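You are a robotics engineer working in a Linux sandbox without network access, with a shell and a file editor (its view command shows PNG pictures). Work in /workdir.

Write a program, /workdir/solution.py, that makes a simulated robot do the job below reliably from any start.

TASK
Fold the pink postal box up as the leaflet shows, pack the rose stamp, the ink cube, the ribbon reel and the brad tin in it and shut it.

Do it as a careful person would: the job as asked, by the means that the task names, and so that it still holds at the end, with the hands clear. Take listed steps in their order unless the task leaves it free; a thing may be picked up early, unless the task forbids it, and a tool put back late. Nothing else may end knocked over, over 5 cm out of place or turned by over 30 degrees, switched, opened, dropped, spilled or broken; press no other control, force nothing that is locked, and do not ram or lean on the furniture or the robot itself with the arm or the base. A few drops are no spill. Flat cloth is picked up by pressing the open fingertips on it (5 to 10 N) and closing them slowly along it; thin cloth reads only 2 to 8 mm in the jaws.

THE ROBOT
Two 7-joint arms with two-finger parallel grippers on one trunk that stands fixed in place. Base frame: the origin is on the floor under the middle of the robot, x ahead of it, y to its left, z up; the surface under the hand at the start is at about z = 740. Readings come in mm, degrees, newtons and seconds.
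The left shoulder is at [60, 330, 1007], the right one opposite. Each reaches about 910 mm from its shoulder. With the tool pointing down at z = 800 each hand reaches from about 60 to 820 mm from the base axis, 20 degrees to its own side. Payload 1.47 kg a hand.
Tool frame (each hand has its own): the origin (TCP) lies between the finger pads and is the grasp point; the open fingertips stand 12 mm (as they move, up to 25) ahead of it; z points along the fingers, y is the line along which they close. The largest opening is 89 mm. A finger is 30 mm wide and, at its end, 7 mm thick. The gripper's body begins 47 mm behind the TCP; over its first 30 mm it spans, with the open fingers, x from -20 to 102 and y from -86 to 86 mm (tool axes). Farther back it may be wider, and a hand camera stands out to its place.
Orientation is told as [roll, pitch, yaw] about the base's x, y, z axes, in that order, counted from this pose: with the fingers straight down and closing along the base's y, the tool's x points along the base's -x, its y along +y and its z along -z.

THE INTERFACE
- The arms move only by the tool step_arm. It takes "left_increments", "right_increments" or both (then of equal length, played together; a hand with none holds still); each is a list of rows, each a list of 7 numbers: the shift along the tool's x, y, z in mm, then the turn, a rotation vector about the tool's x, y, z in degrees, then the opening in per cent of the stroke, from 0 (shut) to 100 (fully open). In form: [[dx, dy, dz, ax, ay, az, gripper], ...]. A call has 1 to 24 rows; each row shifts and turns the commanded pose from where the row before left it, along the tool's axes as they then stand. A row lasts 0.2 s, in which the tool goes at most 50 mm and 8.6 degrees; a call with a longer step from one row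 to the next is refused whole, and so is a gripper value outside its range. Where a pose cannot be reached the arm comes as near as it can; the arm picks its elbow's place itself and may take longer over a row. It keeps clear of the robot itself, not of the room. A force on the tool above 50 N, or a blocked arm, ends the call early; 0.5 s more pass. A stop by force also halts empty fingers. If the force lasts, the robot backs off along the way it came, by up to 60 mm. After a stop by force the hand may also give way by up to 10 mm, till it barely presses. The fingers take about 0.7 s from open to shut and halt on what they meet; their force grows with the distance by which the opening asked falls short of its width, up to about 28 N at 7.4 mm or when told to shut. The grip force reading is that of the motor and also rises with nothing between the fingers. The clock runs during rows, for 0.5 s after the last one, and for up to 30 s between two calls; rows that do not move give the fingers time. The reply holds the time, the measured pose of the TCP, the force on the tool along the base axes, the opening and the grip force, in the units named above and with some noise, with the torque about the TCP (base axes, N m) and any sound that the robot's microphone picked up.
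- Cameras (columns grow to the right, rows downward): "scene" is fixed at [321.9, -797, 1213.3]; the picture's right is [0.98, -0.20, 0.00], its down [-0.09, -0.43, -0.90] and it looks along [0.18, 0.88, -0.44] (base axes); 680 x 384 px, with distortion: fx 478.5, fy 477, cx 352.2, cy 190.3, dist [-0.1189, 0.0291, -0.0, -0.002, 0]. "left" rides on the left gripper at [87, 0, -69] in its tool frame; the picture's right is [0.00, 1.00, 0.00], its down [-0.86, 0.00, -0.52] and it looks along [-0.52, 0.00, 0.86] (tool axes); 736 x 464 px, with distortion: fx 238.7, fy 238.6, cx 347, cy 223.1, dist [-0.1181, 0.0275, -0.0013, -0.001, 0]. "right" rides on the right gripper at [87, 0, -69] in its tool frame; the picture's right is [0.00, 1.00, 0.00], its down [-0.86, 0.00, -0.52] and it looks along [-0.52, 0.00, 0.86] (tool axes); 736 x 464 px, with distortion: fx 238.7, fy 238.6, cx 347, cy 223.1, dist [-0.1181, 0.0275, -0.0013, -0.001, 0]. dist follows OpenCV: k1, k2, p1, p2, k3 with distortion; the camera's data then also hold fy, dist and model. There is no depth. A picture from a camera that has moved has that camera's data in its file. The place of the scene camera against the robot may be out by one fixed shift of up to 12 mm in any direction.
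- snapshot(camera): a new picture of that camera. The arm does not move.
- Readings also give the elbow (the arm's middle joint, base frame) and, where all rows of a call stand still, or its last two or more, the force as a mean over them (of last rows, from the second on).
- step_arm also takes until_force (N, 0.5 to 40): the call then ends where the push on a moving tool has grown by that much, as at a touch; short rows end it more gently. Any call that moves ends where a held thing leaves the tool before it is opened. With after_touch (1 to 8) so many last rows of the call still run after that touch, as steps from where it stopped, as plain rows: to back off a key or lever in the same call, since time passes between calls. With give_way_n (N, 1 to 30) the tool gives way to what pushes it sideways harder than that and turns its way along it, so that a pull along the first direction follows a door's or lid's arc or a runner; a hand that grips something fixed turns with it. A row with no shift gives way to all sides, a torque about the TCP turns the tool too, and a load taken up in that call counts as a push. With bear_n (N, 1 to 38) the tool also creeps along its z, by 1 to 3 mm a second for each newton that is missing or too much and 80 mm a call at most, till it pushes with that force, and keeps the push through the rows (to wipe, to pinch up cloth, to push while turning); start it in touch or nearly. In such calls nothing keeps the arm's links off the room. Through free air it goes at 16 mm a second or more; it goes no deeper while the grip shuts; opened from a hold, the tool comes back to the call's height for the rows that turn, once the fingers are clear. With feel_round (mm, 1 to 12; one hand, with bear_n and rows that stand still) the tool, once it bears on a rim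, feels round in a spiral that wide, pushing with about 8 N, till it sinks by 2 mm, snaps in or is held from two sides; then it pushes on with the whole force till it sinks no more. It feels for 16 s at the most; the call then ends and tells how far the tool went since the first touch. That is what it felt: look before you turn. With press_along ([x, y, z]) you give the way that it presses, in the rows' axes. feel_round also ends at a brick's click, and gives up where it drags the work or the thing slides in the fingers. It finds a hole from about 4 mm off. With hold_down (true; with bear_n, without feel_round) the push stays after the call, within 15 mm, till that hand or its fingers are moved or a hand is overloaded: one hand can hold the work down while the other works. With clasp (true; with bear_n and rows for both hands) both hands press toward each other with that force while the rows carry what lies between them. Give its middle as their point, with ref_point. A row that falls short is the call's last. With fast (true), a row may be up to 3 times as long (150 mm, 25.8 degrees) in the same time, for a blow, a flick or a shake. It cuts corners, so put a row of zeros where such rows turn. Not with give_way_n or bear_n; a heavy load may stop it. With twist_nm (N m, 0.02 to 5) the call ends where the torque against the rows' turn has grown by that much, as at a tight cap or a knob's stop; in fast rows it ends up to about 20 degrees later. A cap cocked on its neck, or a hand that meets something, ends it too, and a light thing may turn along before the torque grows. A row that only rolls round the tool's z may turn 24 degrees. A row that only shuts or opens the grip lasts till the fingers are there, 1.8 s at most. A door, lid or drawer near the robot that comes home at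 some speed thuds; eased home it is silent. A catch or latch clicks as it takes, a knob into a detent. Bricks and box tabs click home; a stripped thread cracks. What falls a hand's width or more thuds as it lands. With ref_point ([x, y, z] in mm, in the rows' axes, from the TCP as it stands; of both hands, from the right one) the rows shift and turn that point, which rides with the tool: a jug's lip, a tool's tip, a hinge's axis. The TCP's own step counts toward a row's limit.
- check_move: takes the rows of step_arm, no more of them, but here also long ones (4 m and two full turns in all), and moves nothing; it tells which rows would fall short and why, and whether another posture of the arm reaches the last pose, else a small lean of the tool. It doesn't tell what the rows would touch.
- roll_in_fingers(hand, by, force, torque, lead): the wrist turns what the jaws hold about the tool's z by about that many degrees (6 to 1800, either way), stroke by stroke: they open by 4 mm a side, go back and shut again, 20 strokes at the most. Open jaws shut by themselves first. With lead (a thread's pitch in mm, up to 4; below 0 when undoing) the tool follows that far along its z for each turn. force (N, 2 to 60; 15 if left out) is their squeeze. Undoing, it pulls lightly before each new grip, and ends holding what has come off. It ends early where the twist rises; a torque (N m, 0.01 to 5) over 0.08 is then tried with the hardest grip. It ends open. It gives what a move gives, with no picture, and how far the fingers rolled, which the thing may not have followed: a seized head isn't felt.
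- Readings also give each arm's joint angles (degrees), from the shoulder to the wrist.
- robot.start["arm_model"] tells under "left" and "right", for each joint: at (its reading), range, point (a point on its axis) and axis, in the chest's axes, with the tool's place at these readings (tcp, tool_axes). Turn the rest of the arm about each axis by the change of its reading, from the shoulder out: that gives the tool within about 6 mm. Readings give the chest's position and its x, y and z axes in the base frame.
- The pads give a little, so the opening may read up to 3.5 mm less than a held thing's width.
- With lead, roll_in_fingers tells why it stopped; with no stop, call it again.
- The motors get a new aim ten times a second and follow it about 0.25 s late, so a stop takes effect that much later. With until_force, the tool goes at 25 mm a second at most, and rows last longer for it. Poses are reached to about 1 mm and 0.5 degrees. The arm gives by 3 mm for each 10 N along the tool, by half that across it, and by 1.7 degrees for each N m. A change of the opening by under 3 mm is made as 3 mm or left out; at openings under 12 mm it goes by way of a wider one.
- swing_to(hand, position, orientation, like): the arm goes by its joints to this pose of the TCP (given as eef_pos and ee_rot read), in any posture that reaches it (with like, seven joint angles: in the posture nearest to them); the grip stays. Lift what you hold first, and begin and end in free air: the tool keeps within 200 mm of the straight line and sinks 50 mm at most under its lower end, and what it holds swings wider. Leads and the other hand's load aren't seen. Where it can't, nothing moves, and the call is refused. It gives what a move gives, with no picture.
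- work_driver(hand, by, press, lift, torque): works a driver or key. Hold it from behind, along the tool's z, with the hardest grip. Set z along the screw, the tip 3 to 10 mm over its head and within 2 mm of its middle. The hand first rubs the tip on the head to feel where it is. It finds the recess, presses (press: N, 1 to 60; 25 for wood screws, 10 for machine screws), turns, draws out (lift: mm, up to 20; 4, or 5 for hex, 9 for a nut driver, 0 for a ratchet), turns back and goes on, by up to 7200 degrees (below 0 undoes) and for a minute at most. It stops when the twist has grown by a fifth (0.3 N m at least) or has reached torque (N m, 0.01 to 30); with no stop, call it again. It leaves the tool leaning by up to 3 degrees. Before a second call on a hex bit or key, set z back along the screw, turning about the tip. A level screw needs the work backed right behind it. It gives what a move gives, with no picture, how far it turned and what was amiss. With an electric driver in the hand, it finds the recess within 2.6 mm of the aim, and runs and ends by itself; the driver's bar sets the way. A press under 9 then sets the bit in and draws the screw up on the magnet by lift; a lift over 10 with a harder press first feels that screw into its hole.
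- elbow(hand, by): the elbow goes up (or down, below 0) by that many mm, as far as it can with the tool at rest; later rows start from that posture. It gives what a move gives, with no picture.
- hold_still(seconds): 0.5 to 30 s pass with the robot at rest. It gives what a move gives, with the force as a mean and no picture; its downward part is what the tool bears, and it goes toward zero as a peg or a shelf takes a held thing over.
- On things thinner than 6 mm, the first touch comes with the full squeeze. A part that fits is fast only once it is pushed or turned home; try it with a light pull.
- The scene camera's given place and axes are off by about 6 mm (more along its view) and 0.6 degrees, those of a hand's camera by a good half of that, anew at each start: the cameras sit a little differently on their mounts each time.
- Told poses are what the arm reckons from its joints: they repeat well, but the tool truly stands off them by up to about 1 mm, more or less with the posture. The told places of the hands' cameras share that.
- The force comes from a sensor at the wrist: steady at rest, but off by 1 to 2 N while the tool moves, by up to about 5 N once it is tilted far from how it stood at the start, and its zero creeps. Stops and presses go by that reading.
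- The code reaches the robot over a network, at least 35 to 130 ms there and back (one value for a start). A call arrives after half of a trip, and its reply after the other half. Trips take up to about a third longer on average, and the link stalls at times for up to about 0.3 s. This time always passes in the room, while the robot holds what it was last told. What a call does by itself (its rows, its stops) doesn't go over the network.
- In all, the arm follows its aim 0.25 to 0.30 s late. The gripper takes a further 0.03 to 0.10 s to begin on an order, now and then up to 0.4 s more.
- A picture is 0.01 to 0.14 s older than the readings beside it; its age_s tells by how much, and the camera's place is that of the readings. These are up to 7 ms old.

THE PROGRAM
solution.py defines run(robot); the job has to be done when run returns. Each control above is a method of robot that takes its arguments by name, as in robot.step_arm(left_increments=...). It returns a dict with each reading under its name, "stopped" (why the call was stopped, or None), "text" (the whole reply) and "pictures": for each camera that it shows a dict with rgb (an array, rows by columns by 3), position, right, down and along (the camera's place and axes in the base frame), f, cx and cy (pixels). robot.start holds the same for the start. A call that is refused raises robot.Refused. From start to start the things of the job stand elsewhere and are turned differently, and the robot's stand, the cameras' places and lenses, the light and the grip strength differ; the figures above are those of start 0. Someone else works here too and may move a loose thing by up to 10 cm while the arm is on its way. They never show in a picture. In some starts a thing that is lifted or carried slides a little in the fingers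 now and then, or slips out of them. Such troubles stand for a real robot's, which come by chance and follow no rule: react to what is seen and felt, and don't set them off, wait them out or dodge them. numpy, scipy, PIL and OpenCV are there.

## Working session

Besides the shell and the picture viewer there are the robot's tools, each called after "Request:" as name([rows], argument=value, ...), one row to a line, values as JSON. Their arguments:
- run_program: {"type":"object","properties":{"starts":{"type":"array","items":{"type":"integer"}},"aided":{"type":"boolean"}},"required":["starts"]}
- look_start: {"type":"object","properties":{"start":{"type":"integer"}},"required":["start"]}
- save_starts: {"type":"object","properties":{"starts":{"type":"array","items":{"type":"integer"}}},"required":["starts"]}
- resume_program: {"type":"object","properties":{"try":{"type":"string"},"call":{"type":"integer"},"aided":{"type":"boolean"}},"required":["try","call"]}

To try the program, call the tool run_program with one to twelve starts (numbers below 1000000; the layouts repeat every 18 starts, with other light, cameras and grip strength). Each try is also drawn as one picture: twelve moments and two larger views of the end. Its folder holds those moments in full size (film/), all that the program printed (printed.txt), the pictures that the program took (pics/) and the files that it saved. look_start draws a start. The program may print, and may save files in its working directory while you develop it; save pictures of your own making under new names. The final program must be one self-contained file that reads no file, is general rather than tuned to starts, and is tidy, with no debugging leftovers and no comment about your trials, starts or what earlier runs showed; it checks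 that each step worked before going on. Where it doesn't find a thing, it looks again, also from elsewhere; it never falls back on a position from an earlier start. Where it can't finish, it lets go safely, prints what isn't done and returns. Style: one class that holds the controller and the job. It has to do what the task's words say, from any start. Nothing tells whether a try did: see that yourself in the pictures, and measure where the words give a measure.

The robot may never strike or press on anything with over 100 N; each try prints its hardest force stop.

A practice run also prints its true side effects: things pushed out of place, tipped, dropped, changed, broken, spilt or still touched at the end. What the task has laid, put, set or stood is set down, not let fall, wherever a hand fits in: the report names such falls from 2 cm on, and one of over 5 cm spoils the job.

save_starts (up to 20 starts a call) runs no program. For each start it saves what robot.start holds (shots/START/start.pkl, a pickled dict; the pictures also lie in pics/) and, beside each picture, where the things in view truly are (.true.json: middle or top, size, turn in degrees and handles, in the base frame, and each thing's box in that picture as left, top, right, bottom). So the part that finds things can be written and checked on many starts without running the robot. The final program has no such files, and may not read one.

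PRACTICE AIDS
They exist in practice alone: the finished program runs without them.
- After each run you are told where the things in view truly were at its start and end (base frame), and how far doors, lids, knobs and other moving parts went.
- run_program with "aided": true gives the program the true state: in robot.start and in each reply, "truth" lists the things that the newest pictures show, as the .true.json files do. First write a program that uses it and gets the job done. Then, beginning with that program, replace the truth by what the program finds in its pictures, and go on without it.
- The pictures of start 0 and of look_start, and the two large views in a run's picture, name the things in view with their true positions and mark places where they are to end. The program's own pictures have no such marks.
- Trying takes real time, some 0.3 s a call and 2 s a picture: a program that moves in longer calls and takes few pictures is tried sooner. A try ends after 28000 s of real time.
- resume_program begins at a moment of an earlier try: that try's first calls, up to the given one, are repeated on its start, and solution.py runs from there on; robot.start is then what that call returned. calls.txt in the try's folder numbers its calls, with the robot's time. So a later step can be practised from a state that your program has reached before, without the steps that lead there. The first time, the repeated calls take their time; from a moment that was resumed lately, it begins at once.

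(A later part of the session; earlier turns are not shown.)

Request:
resume_program(try="085_start113", call=404, aided=true)

```text
start 113: the program ran to its end; ended at 703 s after 37 calls; force stops 0; side effects: none; picture: runs/095_start113/film.png
truly, at the start (base frame, mm): pink postal box middle [452.0, 7.0, 741.0], turned -178.0 degrees; rose stamp middle [657.0, 87.0, 750.0], turned -90.0 degrees; pink postal box inside top [453.0, 6.0, 743.0], turned -178.0 degrees; ink cube middle [667.0, -120.0, 750.0], turned -166.0 degrees; ribbon reel middle [646.0, -192.0, 750.0], turned -149.0 degrees; brad tin middle [603.0, -330.0, 750.0], turned -7.0 degrees; pink postal box lid middle [461.0, -202.0, 741.0], turned to 0.0 degrees (shut 90.0, open 0.0); pink postal box lid flap middle [465.0, -299.0, 741.0], turned to 0.0 degrees (shut 90.0, open 0.0); pink postal box left lid wing middle [557.0, -201.0, 741.0], turned to 0.0 degrees (shut 90.0, open 0.0); pink postal box right lid wing middle [364.0, -209.0, 741.0], turned to 0.0 degrees (shut 90.0, open 0.0); pink postal box wall top middle [447.0, 143.0, 741.0], turned to -0.0 degrees (shut 90.0, open 0.0); pink postal box back wall middle [457.0, -100.0, 741.0], turned to -0.0 degrees (shut 90.0, open 0.0); pink postal box inner wall middle [446.0, 172.0, 741.0], turned to -0.0 degrees (shut 90.0, open 0.0); pink postal box front wall middle [448.0, 114.0, 741.0], turned to -0.0 degrees (shut 90.0, open 0.0); pink postal box right front ear middle [341.0, 110.0, 741.0], turned to -0.0 degrees (shut 90.0, open 0.0); pink postal box left back ear middle [564.0, -95.0, 741.0], turned to 0.0 degrees (shut 90.0, open 0.0)
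truly, at the end (base frame, mm): pink postal box middle [418.0, 1.0, 741.0], turned 178.0 degrees; rose stamp middle [382.0, -36.0, 753.0], turned -92.0 degrees; pink postal box inside top [418.0, -1.0, 743.0], turned 178.0 degrees; ink cube middle [450.0, -39.0, 753.0], turned 178.0 degrees; ribbon reel middle [382.0, 32.0, 753.0], turned 44.0 degrees; brad tin middle [453.0, 30.0, 753.0], turned -9.0 degrees; pink postal box left lid wing middle [486.0, -189.0, 822.0], turned to 92.9 degrees (shut 90.0, open 0.0); pink postal box lid flap middle [407.0, -258.0, 861.0], turned to 64.9 degrees (shut 90.0, open 0.0); pink postal box lid middle [410.0, -193.0, 803.0], turned to -0.4 degrees (shut 90.0, open 0.0); pink postal box left back ear middle [467.0, -80.0, 766.0], turned to 89.4 degrees (shut 90.0, open 0.0); pink postal box wall top middle [421.0, 79.0, 793.0], turned to 89.7 degrees (shut 90.0, open 0.0); postal box leaflet middle [819.0, -120.0, 873.0], turned -90.0 degrees; pink postal box left side middle [499.0, -3.0, 767.0], turned to 91.3 degrees (shut 90.0, open 0.0); pink postal box front wall middle [421.0, 82.0, 767.0], turned to 89.5 degrees (shut 90.0, open 0.0); pink postal box inner wall middle [421.0, 75.0, 767.0], turned to 89.5 degrees (shut 90.0, open 0.0); pink postal box right lid wing middle [334.0, -183.0, 822.0], turned to 93.2 degrees (shut 90.0, open 0.0)
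truly, parts that move: pink postal box lid turns from 90 (shut) to 0 (open) degrees: 0 at the start, -0.4 to 0 on the way, -0.4 at the end; pink postal box lid flap turns from 90 (shut) to 0 (open) degrees: 0 at the start, 0 to 64.9 on the way, 64.9 at the end; pink postal box left lid wing turns from 90 (shut) to 0 (open) degrees: 0 at the start, 0 to 92.9 on the way, 92.9 at the end; pink postal box right lid wing turns from 90 (shut) to 0 (open) degrees: 0 at the start, 0 to 93.2 on the way, 93.2 at the end; pink postal box wall top turns from 90 (shut) to 0 (open) degrees: -0 at the start, -0 to 89.7 on the way, 89.7 at the end; pink postal box back wall turns from 90 (shut) to 0 (open) degrees: -0 at the start, -0 to 29.1 on the way, 29.1 at the end; pink postal box inner wall turns from 90 (shut) to 0 (open) degrees: -0 at the start, -0 to 89.5 on the way, 89.5 at the end; pink postal box front wall turns from 90 (shut) to 0 (open) degrees: -0 at the start, -0 to 89.5 on the way, 89.5 at the end
shut the lid [404-441] ['!the rose stamp is not where it was']
end 441 calls 703 s fw90 wt90 iw90 bw29 fl65 N91 Nw93 Nbe91 F91 Fw93 Fbe89 Ffe90
```

```bash
cd /workdir; grep -E "DROPPED|SPOT|SNAG|LOOK" runs/095_start113/log.txt | cut -c1-150
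```

```text
  LOOK 406 cover 0.93 cpu 0.6 err [-1.5 -1.3 -1.5] bw39 lid-13(-13) Nw101(+8) 
  SPOT 410 rose stamp None [382.0, -36.0, 753.0] -92.0 tilt 0 BAD
  SPOT 411 rose stamp None [382.0, -36.0, 753.0] -92.0 tilt 0 BAD
  SPOT 414 rose stamp [380.  -36.8  85.5] [382.0, -36.0, 753.0] -92.0 tilt 0 
  SPOT 414 ink cube [449.  -38.3   0. ] [450.0, -39.0, 753.0] 178.0 tilt 0 
  SPOT 414 ribbon reel [378.5  33.7   0. ] [382.0, 32.0, 753.0] 44.0 tilt 0 
  SPOT 414 brad tin [452.   29.2   0. ] [453.0, 30.0, 753.0] -9.0 tilt 0 
  SPOT 417 rose stamp [380.  -21.8  13.5] [382.0, -36.0, 753.0] -92.0 tilt 0 BAD
  SPOT 420 rose stamp [383.  -36.8  85.5] [382.0, -36.0, 753.0] -92.0 tilt 0 
  SPOT 423 rose stamp [381.5 -21.8  13.5] [382.0, -36.0, 753.0] -92.0 tilt 0 BAD
  SPOT 426 rose stamp [383.  -36.8  85.5] [382.0, -36.0, 753.0] -92.0 tilt 0 
  SNAG the rose stamp is not where it was
  LOOK 441 cover 0.68 cpu 22.6 err [-1.4 -0.3 -0.3] bw30(+1) lid-2(-2) Fw92(-1) fl65(-0) Nw94(+1) 
```

```bash
cd /workdir; ls; wc -l src/*.py; cat src/e_setup.py
```

```text
dev
pics
runs
shots
solution.py
src
start0
  143 src/a_head.py
  275 src/b_motion.py
  274 src/c_vision.py
   78 src/d_table.py
  264 src/e_setup.py
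  490 src/f_fold.py
 1524 total

    # ------------------------------------------------------------------ surveying

    def view_from(self, *viewpoints):
        """Takes pictures with both hands, the right one mirroring the left one's poses."""
        views = []
        for x, y, z, yaw in viewpoints:
            self.travel({hand: Pose(vec(x, y * SIGN[hand], TABLE + z), tool(yaw * SIGN[hand]), 0)
                         for hand in HANDS})
            views += [self.snap(hand) for hand in HANDS]
        return views

    def survey(self):
        """Finds the blank, the four things, the table's edge and what else stands about."""
        views = []
        for viewpoints in (SURVEY, WIDER_SURVEY):
            views += self.view_from(*viewpoints)
            place = self.find_blank(views[:2] + views[8:])
            if self.find_things(views) and place is not None:
                break
        else:
            return False
        reverse = abs(wrap(place[2])) > 90
        self.mirror = -1 if reverse else 1
        self.front_hand, self.back_hand = HANDS[::self.mirror]
        self.set_place((*place[:2], wrap(place[2] + 180 * reverse)))
        if self.fit(views, mounts=True, reaches=(14, 10, 6, 4, 3, 2, 2)) < 500:
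            return False
        self.find_things(views)
        self.map_table(views)
        return True

    def find_things(self, views):
        """Updates the places of the things that aren't packed. Returns whether all are seen."""
        found = {name: self.spot(name, views) for name in THINGS if not self.packed(name)}
        self.things.update({name: place for name, place in found.items() if place is not None})
        return all(place is not None for place in found.values())

    def recheck(self, *unsure):
        """Looks at the box and the loose things from above, and from elsewhere if need be.
        From there much of the pink in view is that of the leaflet's drawings."""
        views = self.view_from(*SURVEY[1:3])
        self.track(views, unsure, .4)
        if not self.find_things(views):
            self.find_things(views + self.view_from(SURVEY[3], *WIDER_SURVEY))

    # ------------------------------------------------------------------ making room

    def room_distance(self, points, place, parts=len(WORK_ROOM)):
        """How far base-frame points lie outside the room that the box takes at `place`."""
        x, y, _ = ((np.c_[points[:, :2] - place[:2], points[:, 0]] @ turn(Z, place[2]))
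                   * (1, self.mirror, 1)).T
        x0, x1, y0, y1 = WORK_ROOM[:parts].T[..., None]
        return np.hypot(np.clip(x, x0, x1) - x, np.clip(y, y0, y1) - y).min(0)

    def in_the_way(self, place, parts=len(WORK_ROOM)):
        return [name for name, spot in self.things.items() if not self.packed(name, 30)
                and self.room_distance(spot[None], place, parts)[0] < THINGS[name].radius + 3]

    def choose_place(self):
        """Where both hands reach all round the box, on the table and clear of other things."""
        def cost(place):
            ideal = (((place - (428, 10 * self.mirror, 2 * self.mirror)) / (22, 40, 6)) ** 2).sum()
            overhang = self.table_edge + 8 - place[0] + 81.5 * np.abs(cos_sin(place[2])).sum()
            crowding = (self.room_distance(clutter, place) < 12).sum()
            return ideal + max(overhang, 0) + min(crowding, 30) + 1.5 * len(self.in_the_way(place))

        clutter = self.clutter[self.clutter[:, 0] < 720]
        places = np.array(list(product(range(395, 480, 10), range(-140, 141, 20), (-8, -4, 0, 4, 8))))
        best = min(places * 1.0, key=cost)
        return self.place if cost(self.place) < cost(best) + .7 else best

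    def free_spot(self, name, places):
        """The nearest spot on the table where a thing is out of the box's way at all `places`."""
        spots = self.table_grid(0, 12, (560, 0), (200, 380)).reshape(-1, 3)
        others = [spot[:2] for other, spot in self.things.items() if other != name]
        room = np.min([self.room_distance(spots, place) for place in places], 0) - 10
        gaps = np.min([room, cKDTree(others).query(spots[:, :2])[0] - 30,
                       spots[:, 0] - self.table_edge - 20,
                       cKDTree(np.r_[self.clutter[:, :2], [(0, 0)]]).query(spots[:, :2])[0] - 20], 0)
        away = np.linalg.norm(spots[:, :2] - self.things[name][:2], axis=1)
        score = np.minimum(gaps, THINGS[name].radius + 15) - away / 40 - (spots[:, 0] - 640).clip(0) / 5
        return self.to_box(spots[score.argmax()])

    def make_room(self, place):
        """Moves aside the things that the box would meet on its way to `place` or need room there."""
        places = np.linspace(self.place, place, 12)
        names = self.in_the_way(place) + [name for stage in places for name in self.in_the_way(stage, 4)]
        for name in dict.fromkeys(names):
            self.carry(name, self.free_spot(name, places))

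    def draw(self, hand, point, axes, goal):
        """Slides the box to a new place with a hand that pinches it at this point."""
        path = []
        for stage in np.linspace(self.place, goal, 8)[1:]:
            self.set_place(stage)
            path.append(self.at(point, axes))
        self.go(hand, *path, step=20)

    def place_blank(self):
        """Draws the blank by its near wall to where it can be worked on."""
        self.let_go()
        goal = self.choose_place()
        self.make_room(goal)
        if goal is not self.place:
            hand, axes = self.back_hand, tool(-90)
            self.park(self.front_hand)
            self.travel({hand: self.at((-81.5, -20, 75), axes, 36)})
            self.look()
            self.lower(hand, self.at((-81.5, -20, 24), axes, 36))
            if not 1.5 < self.grip(hand, 0) < 6:
                raise RuntimeError('the near wall is not between the fingers')
            self.draw(hand, (-81.5, -20, 23), axes, goal)
            self.grip(hand, 30)
        self.recheck()
        if np.linalg.norm((self.place - goal) * (1, .5, 3)) > 25:
            return False
        self.needs_room = True
        self.make_room(self.place)
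        return True

    # ------------------------------------------------------------------ carrying things

    def plan_carry(self, name, target):
        """Chooses a hand and its poses for taking a thing up and setting it down at `target`.
        Ways of taking it that have ended in a snag are shunned."""
        def grasp(point, yaw, lean, gap):
            axes, (c, s) = tool(yaw) @ turn(Y, lean), cos_sin(abs(lean))
            middle = point + Z * max(11, 3 + 7 * c + 15 * s)
            return Pose(middle - axes[:, 2] * (tip_lead(thing.width) - 7), axes, thing.width + gap)

        def options(point, yaws, lean, gap, enough, shunned=()):
            poses = [grasp(point, yaw, lean, gap) for yaw in yaws]
            rated = [(min(self.clearance(pose, tops), enough) * 10 / enough
                      - 6 * sum(abs(pose.axes - axes).max() < .3 for axes in shunned), pose)
                     for pose in poses]
            return {hand: [(score, bearings(hand, pose.axes)[0], pose) for score, pose in rated
                           if self.reaches(hand, pose) and self.reaches(hand, self.above(pose, 70))]
                    for hand in HANDS}

        thing, (x, y, yaw), tops = THINGS[name], self.things[name], self.obstacles(name)
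        source = vec(x, y, TABLE + 3 * self.packed(name, 30))
        period = 15 if thing.round else 90 if thing.length == thing.width else 180
        plans = []
        for lean in (0, 12, -12, 24, -24, 36, -36):
            takes = options(source, yaw + np.arange(0, 360, period), lean, 20, 10, self.shunned)
            puts = options(self.to_base(target), self.place[2] + np.arange(0, 360, 15), lean, 8, 3.5)
            for hand in HANDS:
                present = bearings(hand, self.told[hand].axes)[0]
                effort = .15 * abs(lean) + np.linalg.norm(self.told[hand].position - source) / 200
                plans += [(take[0] + put[0] - effort - (abs(take[1] - put[1]) + abs(take[1] - present)) / 100,
                           hand, take[2], put[2]) for take, put in product(takes[hand], puts[hand])]
        if not plans:
            raise RuntimeError(f'the {name} is out of reach')
        return max(plans, key=lambda plan: plan[0])[1:]

    @staticmethod
    def above(pose, height):
        return pose._replace(position=pose.position + Z * height)

    def sight(self, hand, name, middle, floor=0, reach=150):
        """Looks for a thing near a spot from where the hand is and, as glare or the fingers
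        may hide it, then from higher up and to the sides."""
        start = self.told[hand]
        for shift in (0, 0, 0), (-70, 0, 90), (0, 90 * SIGN[hand], 90):
            if any(shift):
                self.travel({hand: start._replace(position=start.position + shift)})
            seen = self.spot(name, [self.snap(hand)], 1.5, floor, middle=middle[:2], reach=(reach, reach))
            if seen is not None:
                self.things[name] = seen
                return True
        return False

    def aim_at(self, name, target):
        """Brings a hand over a thing and looks, till the thing is seen right under it."""
        hand, take, put = self.plan_carry(name, target)
        for _ in range(4):
            self.park(HANDS[hand == 'left'])
            self.travel({hand: self.above(take, 55)})
            if not self.sight(hand, name, self.things[name], 3 * self.packed(name, 30)):
                break
            before = (hand, take)
            hand, take, put = self.plan_carry(name, target)
            if (hand == before[0] and np.linalg.norm(take.position - before[1].position) < 15
                    and abs(take.axes - before[1].axes).max() < .3):
                return hand, take, put
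        raise RuntimeError(f'the {name} is not where it was')

    def carry(self, name, target):
        """Takes a thing up and sets it down at a point of the box frame."""
        self.let_go()
        hand, take, put = self.aim_at(name, target)
        width = THINGS[name].width
        self.shunned.append(take.axes)
        self.travel({hand: self.above(take, 55)})
        self.lower(hand, take)
        if abs(self.grip(hand, width - 10) - width + 1.5) > 5:
            raise RuntimeError(f'the {name} is not between the fingers')
        take, put = (pose._replace(gap=width - 10) for pose in (take, put))
        self.carrying, self.way_back = name, (hand, take)
        self.go(hand, self.above(take, 30), step=20)
        if self.to_box(take.position)[1] < -90 < target[1]:
            beside_lid = take._replace(position=self.to_base((190, -60, 100)))
            self.travel({hand: self.drawn_in(hand, beside_lid)})
        self.set_down(hand, put)
        self.shunned.clear()
        self.things[name] = vec(*self.to_base(target)[:2], self.things[name][2]
                                + bearings(hand, put.axes)[0] - bearings(hand, take.axes)[0])
        return hand

    def set_down(self, hand, pose):
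        """Lowers the carried thing till it stands, and lets go of it."""
        width = THINGS[self.carrying].width
        self.travel({hand: self.above(pose, 65)})
        if self.pose(hand).gap < width - 7:
            raise RuntimeError(f'the {self.carrying} has slipped')
        self.go(hand, self.above(pose, 14), step=20)
        self.go(hand, self.above(pose, -3), step=2, until_force=2.5)
        self.carrying = None
        self.grip(hand, width + 8)
        self.go(hand, self.above(self.told[hand], 30), self.above(self.told[hand], 70), step=20)

    def packed(self, name, slack=0):
        """Whether a thing lies in the box, clear of where the wings and the flap go."""
        if name not in self.things or self.tray_place is None:
            return False
        thing, place = THINGS[name], self.things[name]
        x, y, _ = self.to_box(vec(*place[:2], TABLE))
        c, s = np.abs(cos_sin(place[2] - self.place[2]))
        across, along = ((thing.radius,) * 2 if thing.round else
                         (vec(c, s) * thing.length + vec(s, c) * thing.width) / 2)
        return abs(x) + across < 73 + slack and -80 - slack < y - along and y + along < 64 + slack

    def free_berth(self, name):
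        """The spot in the box that is as near a thing's berth as the others allow."""
        radius = THINGS[name].radius
        spots = np.array(list(product(np.linspace(radius - 68, 68 - radius, 21),
                                      np.linspace(radius - 66, 58 - radius, 21), [3])))
        cost = np.linalg.norm(spots[:, :2] - THINGS[name].berth, axis=1)
        for other, place in self.things.items():
            if other != name:
                gaps = np.linalg.norm(self.to_base(spots)[:, :2] - place[:2], axis=1)
                cost += 30 * (radius + THINGS[other].radius + 4 - gaps).clip(0)
        return spots[cost.argmin()]

    def pack(self, name):
        """Sets a thing down in the box, unless it lies there, and sees that it does."""
        self.needs_room = False
        self.look_inside(self.back_hand if self.packed(name) else self.carry(name, self.free_berth(name)))
        return self.packed(name)

    def look_inside(self, hand):
        """Sees where the things that should be in the box lie."""
        self.park(HANDS[hand == 'left'])
        yaw = bearings(hand, self.told[hand].axes)[0]
        self.travel({hand: Pose(self.to_base((0, 0, 160)), tool(yaw), STROKE)})
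        views = [self.snap(hand)]
        for name in [name for name in THINGS if self.packed(name, 30)]:
            seen = self.spot(name, views, 1.5, 3, middle=self.place[:2], reach=(110, 110))
            if seen is not None:
                self.things[name] = seen
            elif not self.sight(hand, name, self.place, 3, 110):
                del self.things[name]
                raise RuntimeError(f'the {name} is not seen in the box')
```

```bash
cd /workdir; cat src/a_head.py src/d_table.py
```

```text
"""Folds the pink postal box, packs the four things in it and shuts it.

Lengths are in mm, angles in degrees, forces in N. Most moves are laid out in the box
frame: its origin is on the table under the middle of the box's floor, x points away
from the robot, y toward the front wall and z up. Where the lid lies to the robot's left,
that frame is a mirror image and the two hands swap their parts.
"""
import re
from collections import namedtuple
from contextlib import suppress
from itertools import product

import cv2
import numpy as np
from scipy import ndimage
from scipy.spatial import cKDTree
from scipy.spatial.transform import Rotation

X, Y, Z = np.eye(3)
HANDS = ('left', 'right')
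SIGN = {'left': 1, 'right': -1, 'far': 1, 'near': -1, 'front': 1, 'back': -1}
TABLE = 740.0
STROKE = 88.7
ARM_LENGTH = 632
TOOL_DOWN = np.diag([-1.0, 1.0, -1.0])
REST_JOINTS = [31, -37, -34, 133, -20, 80, 8]
JOINT_STIFFNESS = np.array([1700, 1100, 760, 850, 420, 600, 600]) * 1000.0

# Where the left hand looks from: x, y, height over the table and yaw.
SURVEY = [(390, 170, 324, 0), (470, 190, 294, 90), (590, 150, 294, 180), (480, 130, 214, 180)]
WIDER_SURVEY = [(540, 350, 294, 180), (420, 380, 324, 90), (340, 190, 324, 90)]

# The room on the table that folding takes, as x and y ranges. The blank fills the first four.
WORK_ROOM = np.array([(-135, 145, -140, 140), (-124, 124, -290, 0), (-76, 76, -332, 0),
                      (-82, 82, 0, 192), (0, 50, 0, 232), (0, 172, -70, -15), (-42, 42, -460, 0)])

Pose = namedtuple('Pose', 'position axes gap')

# `height` and `part` tell how high and how large the part is that shows the thing's colour.
Thing = namedtuple('Thing', 'length width round height part radius berth')
THINGS = {
    'rose stamp': Thing(50, 36, False, 17, 1, 31, (-33, -35)),
    'ink cube': Thing(35, 35, False, 17, 1, 25, (33, -36)),
    'ribbon reel': Thing(50, 50, True, 16, .92, 25, (-33, 30)),
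    'brad tin': Thing(44, 44, True, 20, .8, 22, (34, 28)),
}


def vec(*values):
    return np.array(values, float)


def unit(v):
    return v / np.linalg.norm(v, axis=-1, keepdims=True)


def cos_sin(angle):
    return np.cos(np.radians(angle)), np.sin(np.radians(angle))


def turn(axis, angle):
    return Rotation.from_rotvec(np.multiply(axis, np.radians(angle))).as_matrix()


def wrap(angle, period=360):
    return (angle + period / 2) % period - period / 2


def sweep(start, end, step):
    """Even steps of at most `step` from `start` (left out) to `end`."""
    return np.linspace(start, end, int(np.ceil(abs(end - start) / step)) + 1)[1:]


def tool(yaw=0, lean=(0, 0)):
    """The axes of a tool that is turned by `yaw` and whose wrist then leans toward x and y."""
    return turn((-lean[1], lean[0], 0), 1) @ turn(Z, yaw) @ TOOL_DOWN


def tool_along(x, z):
    return np.stack([x, np.cross(z, x), z], 1)


def bearings(hand, axes):
    """The yaw and lean of base-frame tool axes, the yaw within the range of that wrist."""
    wrist = -axes[:, 2]
    lean = wrist[:2] / (np.hypot(*wrist[:2]) + 1e-9) * np.degrees(np.arccos(min(wrist[2], 1)))
    upright = TOOL_DOWN @ tool(0, lean).T @ axes @ TOOL_DOWN
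    yaw, middle = np.degrees(np.arctan2(upright[1, 0], upright[0, 0])), 145 * SIGN[hand]
    return vec(middle + wrap(yaw - middle), *lean)


def tip_lead(gap):
    """How far the fingertips stand ahead of the TCP."""
    return np.interp(gap / STROKE, [0, .25, .5, .75, 1], [24.5, 25.3, 23.8, 19.6, 12.2])


def hand_blocks(gap):
    """The hand as blocks in its tool frame: x range, half width along y and z range."""
    return [(-15, 15, gap / 2 + 12, -16, tip_lead(gap)), (-15, 15, gap / 2 + 21, -35, -16),
            (-20, 20, 48 + .4 * gap, -75, -35), (-35, 35, 50, -250, -45),
            (20, 102, 20, -98, -55), (-57, -35, 25, -115, -80)]


def lid_frame(back, lid=0):
    """The lid's crease, the way along the lid and its inner normal at these fold angles."""
    c, s = cos_sin(back)
    crease = vec(0, -81.5 - 51.1 * c, 1.5 + 51.1 * s)
    c, s = cos_sin(back + lid)
    return crease, vec(0, -c, s), vec(0, s, c)


def cut_pattern():
    """The blank's panels as name: (parent, point on its crease, way out, flat outline)."""
    def both(half):
        return half + [(-x, y) for x, y in half[::-1]]

    panels = {
        'floor': (None, None, None, both([(81.5, -81.5), (81.5, 81.5)])),
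        'front': ('floor', (0, 81.5), Y, both([(81.5, 81.5), (81.5, 132.6)])),
        'rim': ('front', (0, 132.6), Y, both([(78.6, 132.6), (78.6, 139.4)])),
        'inner': ('rim', (0, 139.4), Y, both([(78.6, 139.4), (76.1, 188.1)])),
        'back': ('floor', (0, -81.5), -Y, both([(81.5, -132.6), (81.5, -81.5)])),
        'lid': ('back', (0, -132.6), -Y, both([(77, -285.5), (77, -132.6)])),
        'flap': ('lid', (0, -285.5), -Y, both([(61, -328.9), (73, -285.5)])),
    }
    wall = [(81.5, -78.3), (132.5, -78.3), (132.5, 78.3), (81.5, 78.3)]
    ear = [(84, 78.3), (130.5, 78.3), (130.5, 117.5), (120.6, 137.6), (84, 137.6)]
    wing = [(77, -137.6), (77, -280), (120, -262.8), (120, -186), (114, -174),
            (107.5, -162.6), (98, -149.6), (88, -141.4)]
    for side in ('near', 'far'):
        sx = SIGN[side]
        panels[side] = ('floor', (81.5 * sx, 0), X * sx, [(x * sx, y) for x, y in wall])
        panels[f'{side} wing'] = ('lid', (77 * sx, 0), X * sx, [(x * sx, y) for x, y in wing])
        for end in ('back', 'front'):
            sy = SIGN[end]
            outline = [(x * sx, y * sy) for x, y in ear]
            panels[f'{side} {end} ear'] = (side, (0, 78.3 * sy), Y * sy, outline)
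    return panels


PANELS = cut_pattern()



    # ------------------------------------------------------------------ seeing the rest

    @staticmethod
    def likeness(name, colour):
        """How much each pixel has the colour of the named thing, from 0 to 1."""
        total = colour.sum(2) + 15
        red, green, blue = np.moveaxis(colour, 2, 0) / total
        if name == 'rose stamp':
            margin = np.minimum(red - blue - .1, 2 * (green - blue - .035))
        elif name == 'ink cube':
            margin = green - np.maximum(red, blue) - .035
        elif name == 'ribbon reel':
            margin = np.minimum(blue - green - .08, 2 * (red - green - .015))
        else:
            bright = total / (cv2.blur(total, (81, 81)) + 1) - 1.1
            margin = np.min([bright / 4, 3 * (red - blue), 2 * (.06 - abs(red - green)),
                             2 * (.11 - red + blue)], 0)
        return np.clip(.5 + margin / .05, 0, 1).astype(np.float32)

    def spot(self, name, views, cell=3, floor=0, **area):
        """Searches the views for a thing. Returns x, y and turn, or None."""
        length, width, is_round, height, part = THINGS[name][:5]
        grid = self.table_grid(floor + height, cell, **area)
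        maps = [self.sample(self.likeness(name, view['colour']), self.project(view, grid), 0)
                for view in views]
        x, y = np.mgrid[-42:43:cell, -42:43:cell]
        best = (.4, None)
        for yaw in [0] if is_round else np.arange(0, 180 if length > width else 90, 3 * cell):
            c, s = cos_sin(yaw)
            outside = (np.hypot(x, y) - part * length / 2 if is_round else
                       np.maximum(abs(c * x + s * y) - length / 2, abs(c * y - s * x) - width / 2))
            inside = np.clip(.5 - outside / cell, 0, 1)
            ring = (1 - inside) * (outside < 12)
            kernel = inside / inside.sum() - 1.3 * ring / ring.sum()
            scores = np.sort([cv2.filter2D(image, -1, kernel) for image in maps], 0)[-2:].mean(0)
            if scores.max() > best[0]:
                best = (scores.max(), vec(*grid.reshape(-1, 3)[scores.argmax(), :2], yaw))
        return best[1]

    def map_table(self, views):
        """Finds the table's near edge and how high other things may stand on it. What
        stands beyond the four things is taken for the foot of a steep board, like the leaflet."""
        grid = self.table_grid(0)
        flat = self.to_box(grid)
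        blank = np.min(list(self.depths(1000 * Z, flat.reshape(-1, 3), self.panel_frames()).values()), 0)
        known = ndimage.distance_transform_edt(np.isinf(blank).reshape(grid.shape[:2])) * 4 < 14
        for place in self.things.values():
            known |= np.linalg.norm(grid[..., :2] - place[:2], axis=2) < 46
        about = ~known & (ndimage.distance_transform_edt(~known) < 8)
        marks, steps = [], []
        for view in views:
            pixels = self.project(view, grid)
            clear = pixels[..., 1] < np.minimum(215 + .6 * abs(pixels[..., 0] - view['cx']), 350)
            colour = np.where(clear[..., None], self.sample(view['colour'], pixels), np.nan)
            shade = np.log(colour + 8)
            if np.isfinite(shade[about]).sum() < 300:
                continue
            odd = shade - np.nanmedian(shade[about], 0)
            slope = [np.gradient(shade, axis=axis) for axis in (0, 1)]
            marks.append(np.where(np.isnan(odd).any(2), np.nan,
                                  (np.ptp(odd, axis=2) > .16) | (odd.mean(2) > .36)
                                  | (np.hypot(*slope).max(2) > .09)))
            usable = ~known & (abs(grid[..., 1]) < 420) & (ndimage.minimum_filter(colour.sum(2), 3) > 45)
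            step = np.nan_to_num(slope[0] * usable[..., None])
            steps.append(abs(step.clip(-.04, .04).mean(1)).sum(1))
        xs = grid[:, 0, 0]
        edge = np.sort(steps, 0)[:-1].sum(0) * (xs < self.place[0] - 40)
        self.table_edge = xs[edge > .6 * edge.max()].max()
        seen = np.isfinite(marks).sum(0)
        clutter = (np.nansum(marks, 0) > .5 * seen) & ~known & (grid[..., 0] > self.table_edge + 12)
        clutter = ndimage.binary_fill_holes(ndimage.binary_closing(clutter, iterations=2))
        clutter = ndimage.binary_opening(clutter)
        beyond = grid[..., 0] > max(place[0] for place in self.things.values())
        board = ndimage.maximum_filter(np.maximum.accumulate(clutter & beyond).cumsum(0), (3, 11))
        depth = 4 * np.maximum(ndimage.distance_transform_edt(clutter), board)
        grid[..., 2] += np.clip(1.7 * depth, 45 * clutter, 260)
        self.clutter = grid[::2, ::2][depth[::2, ::2] > 0]
```

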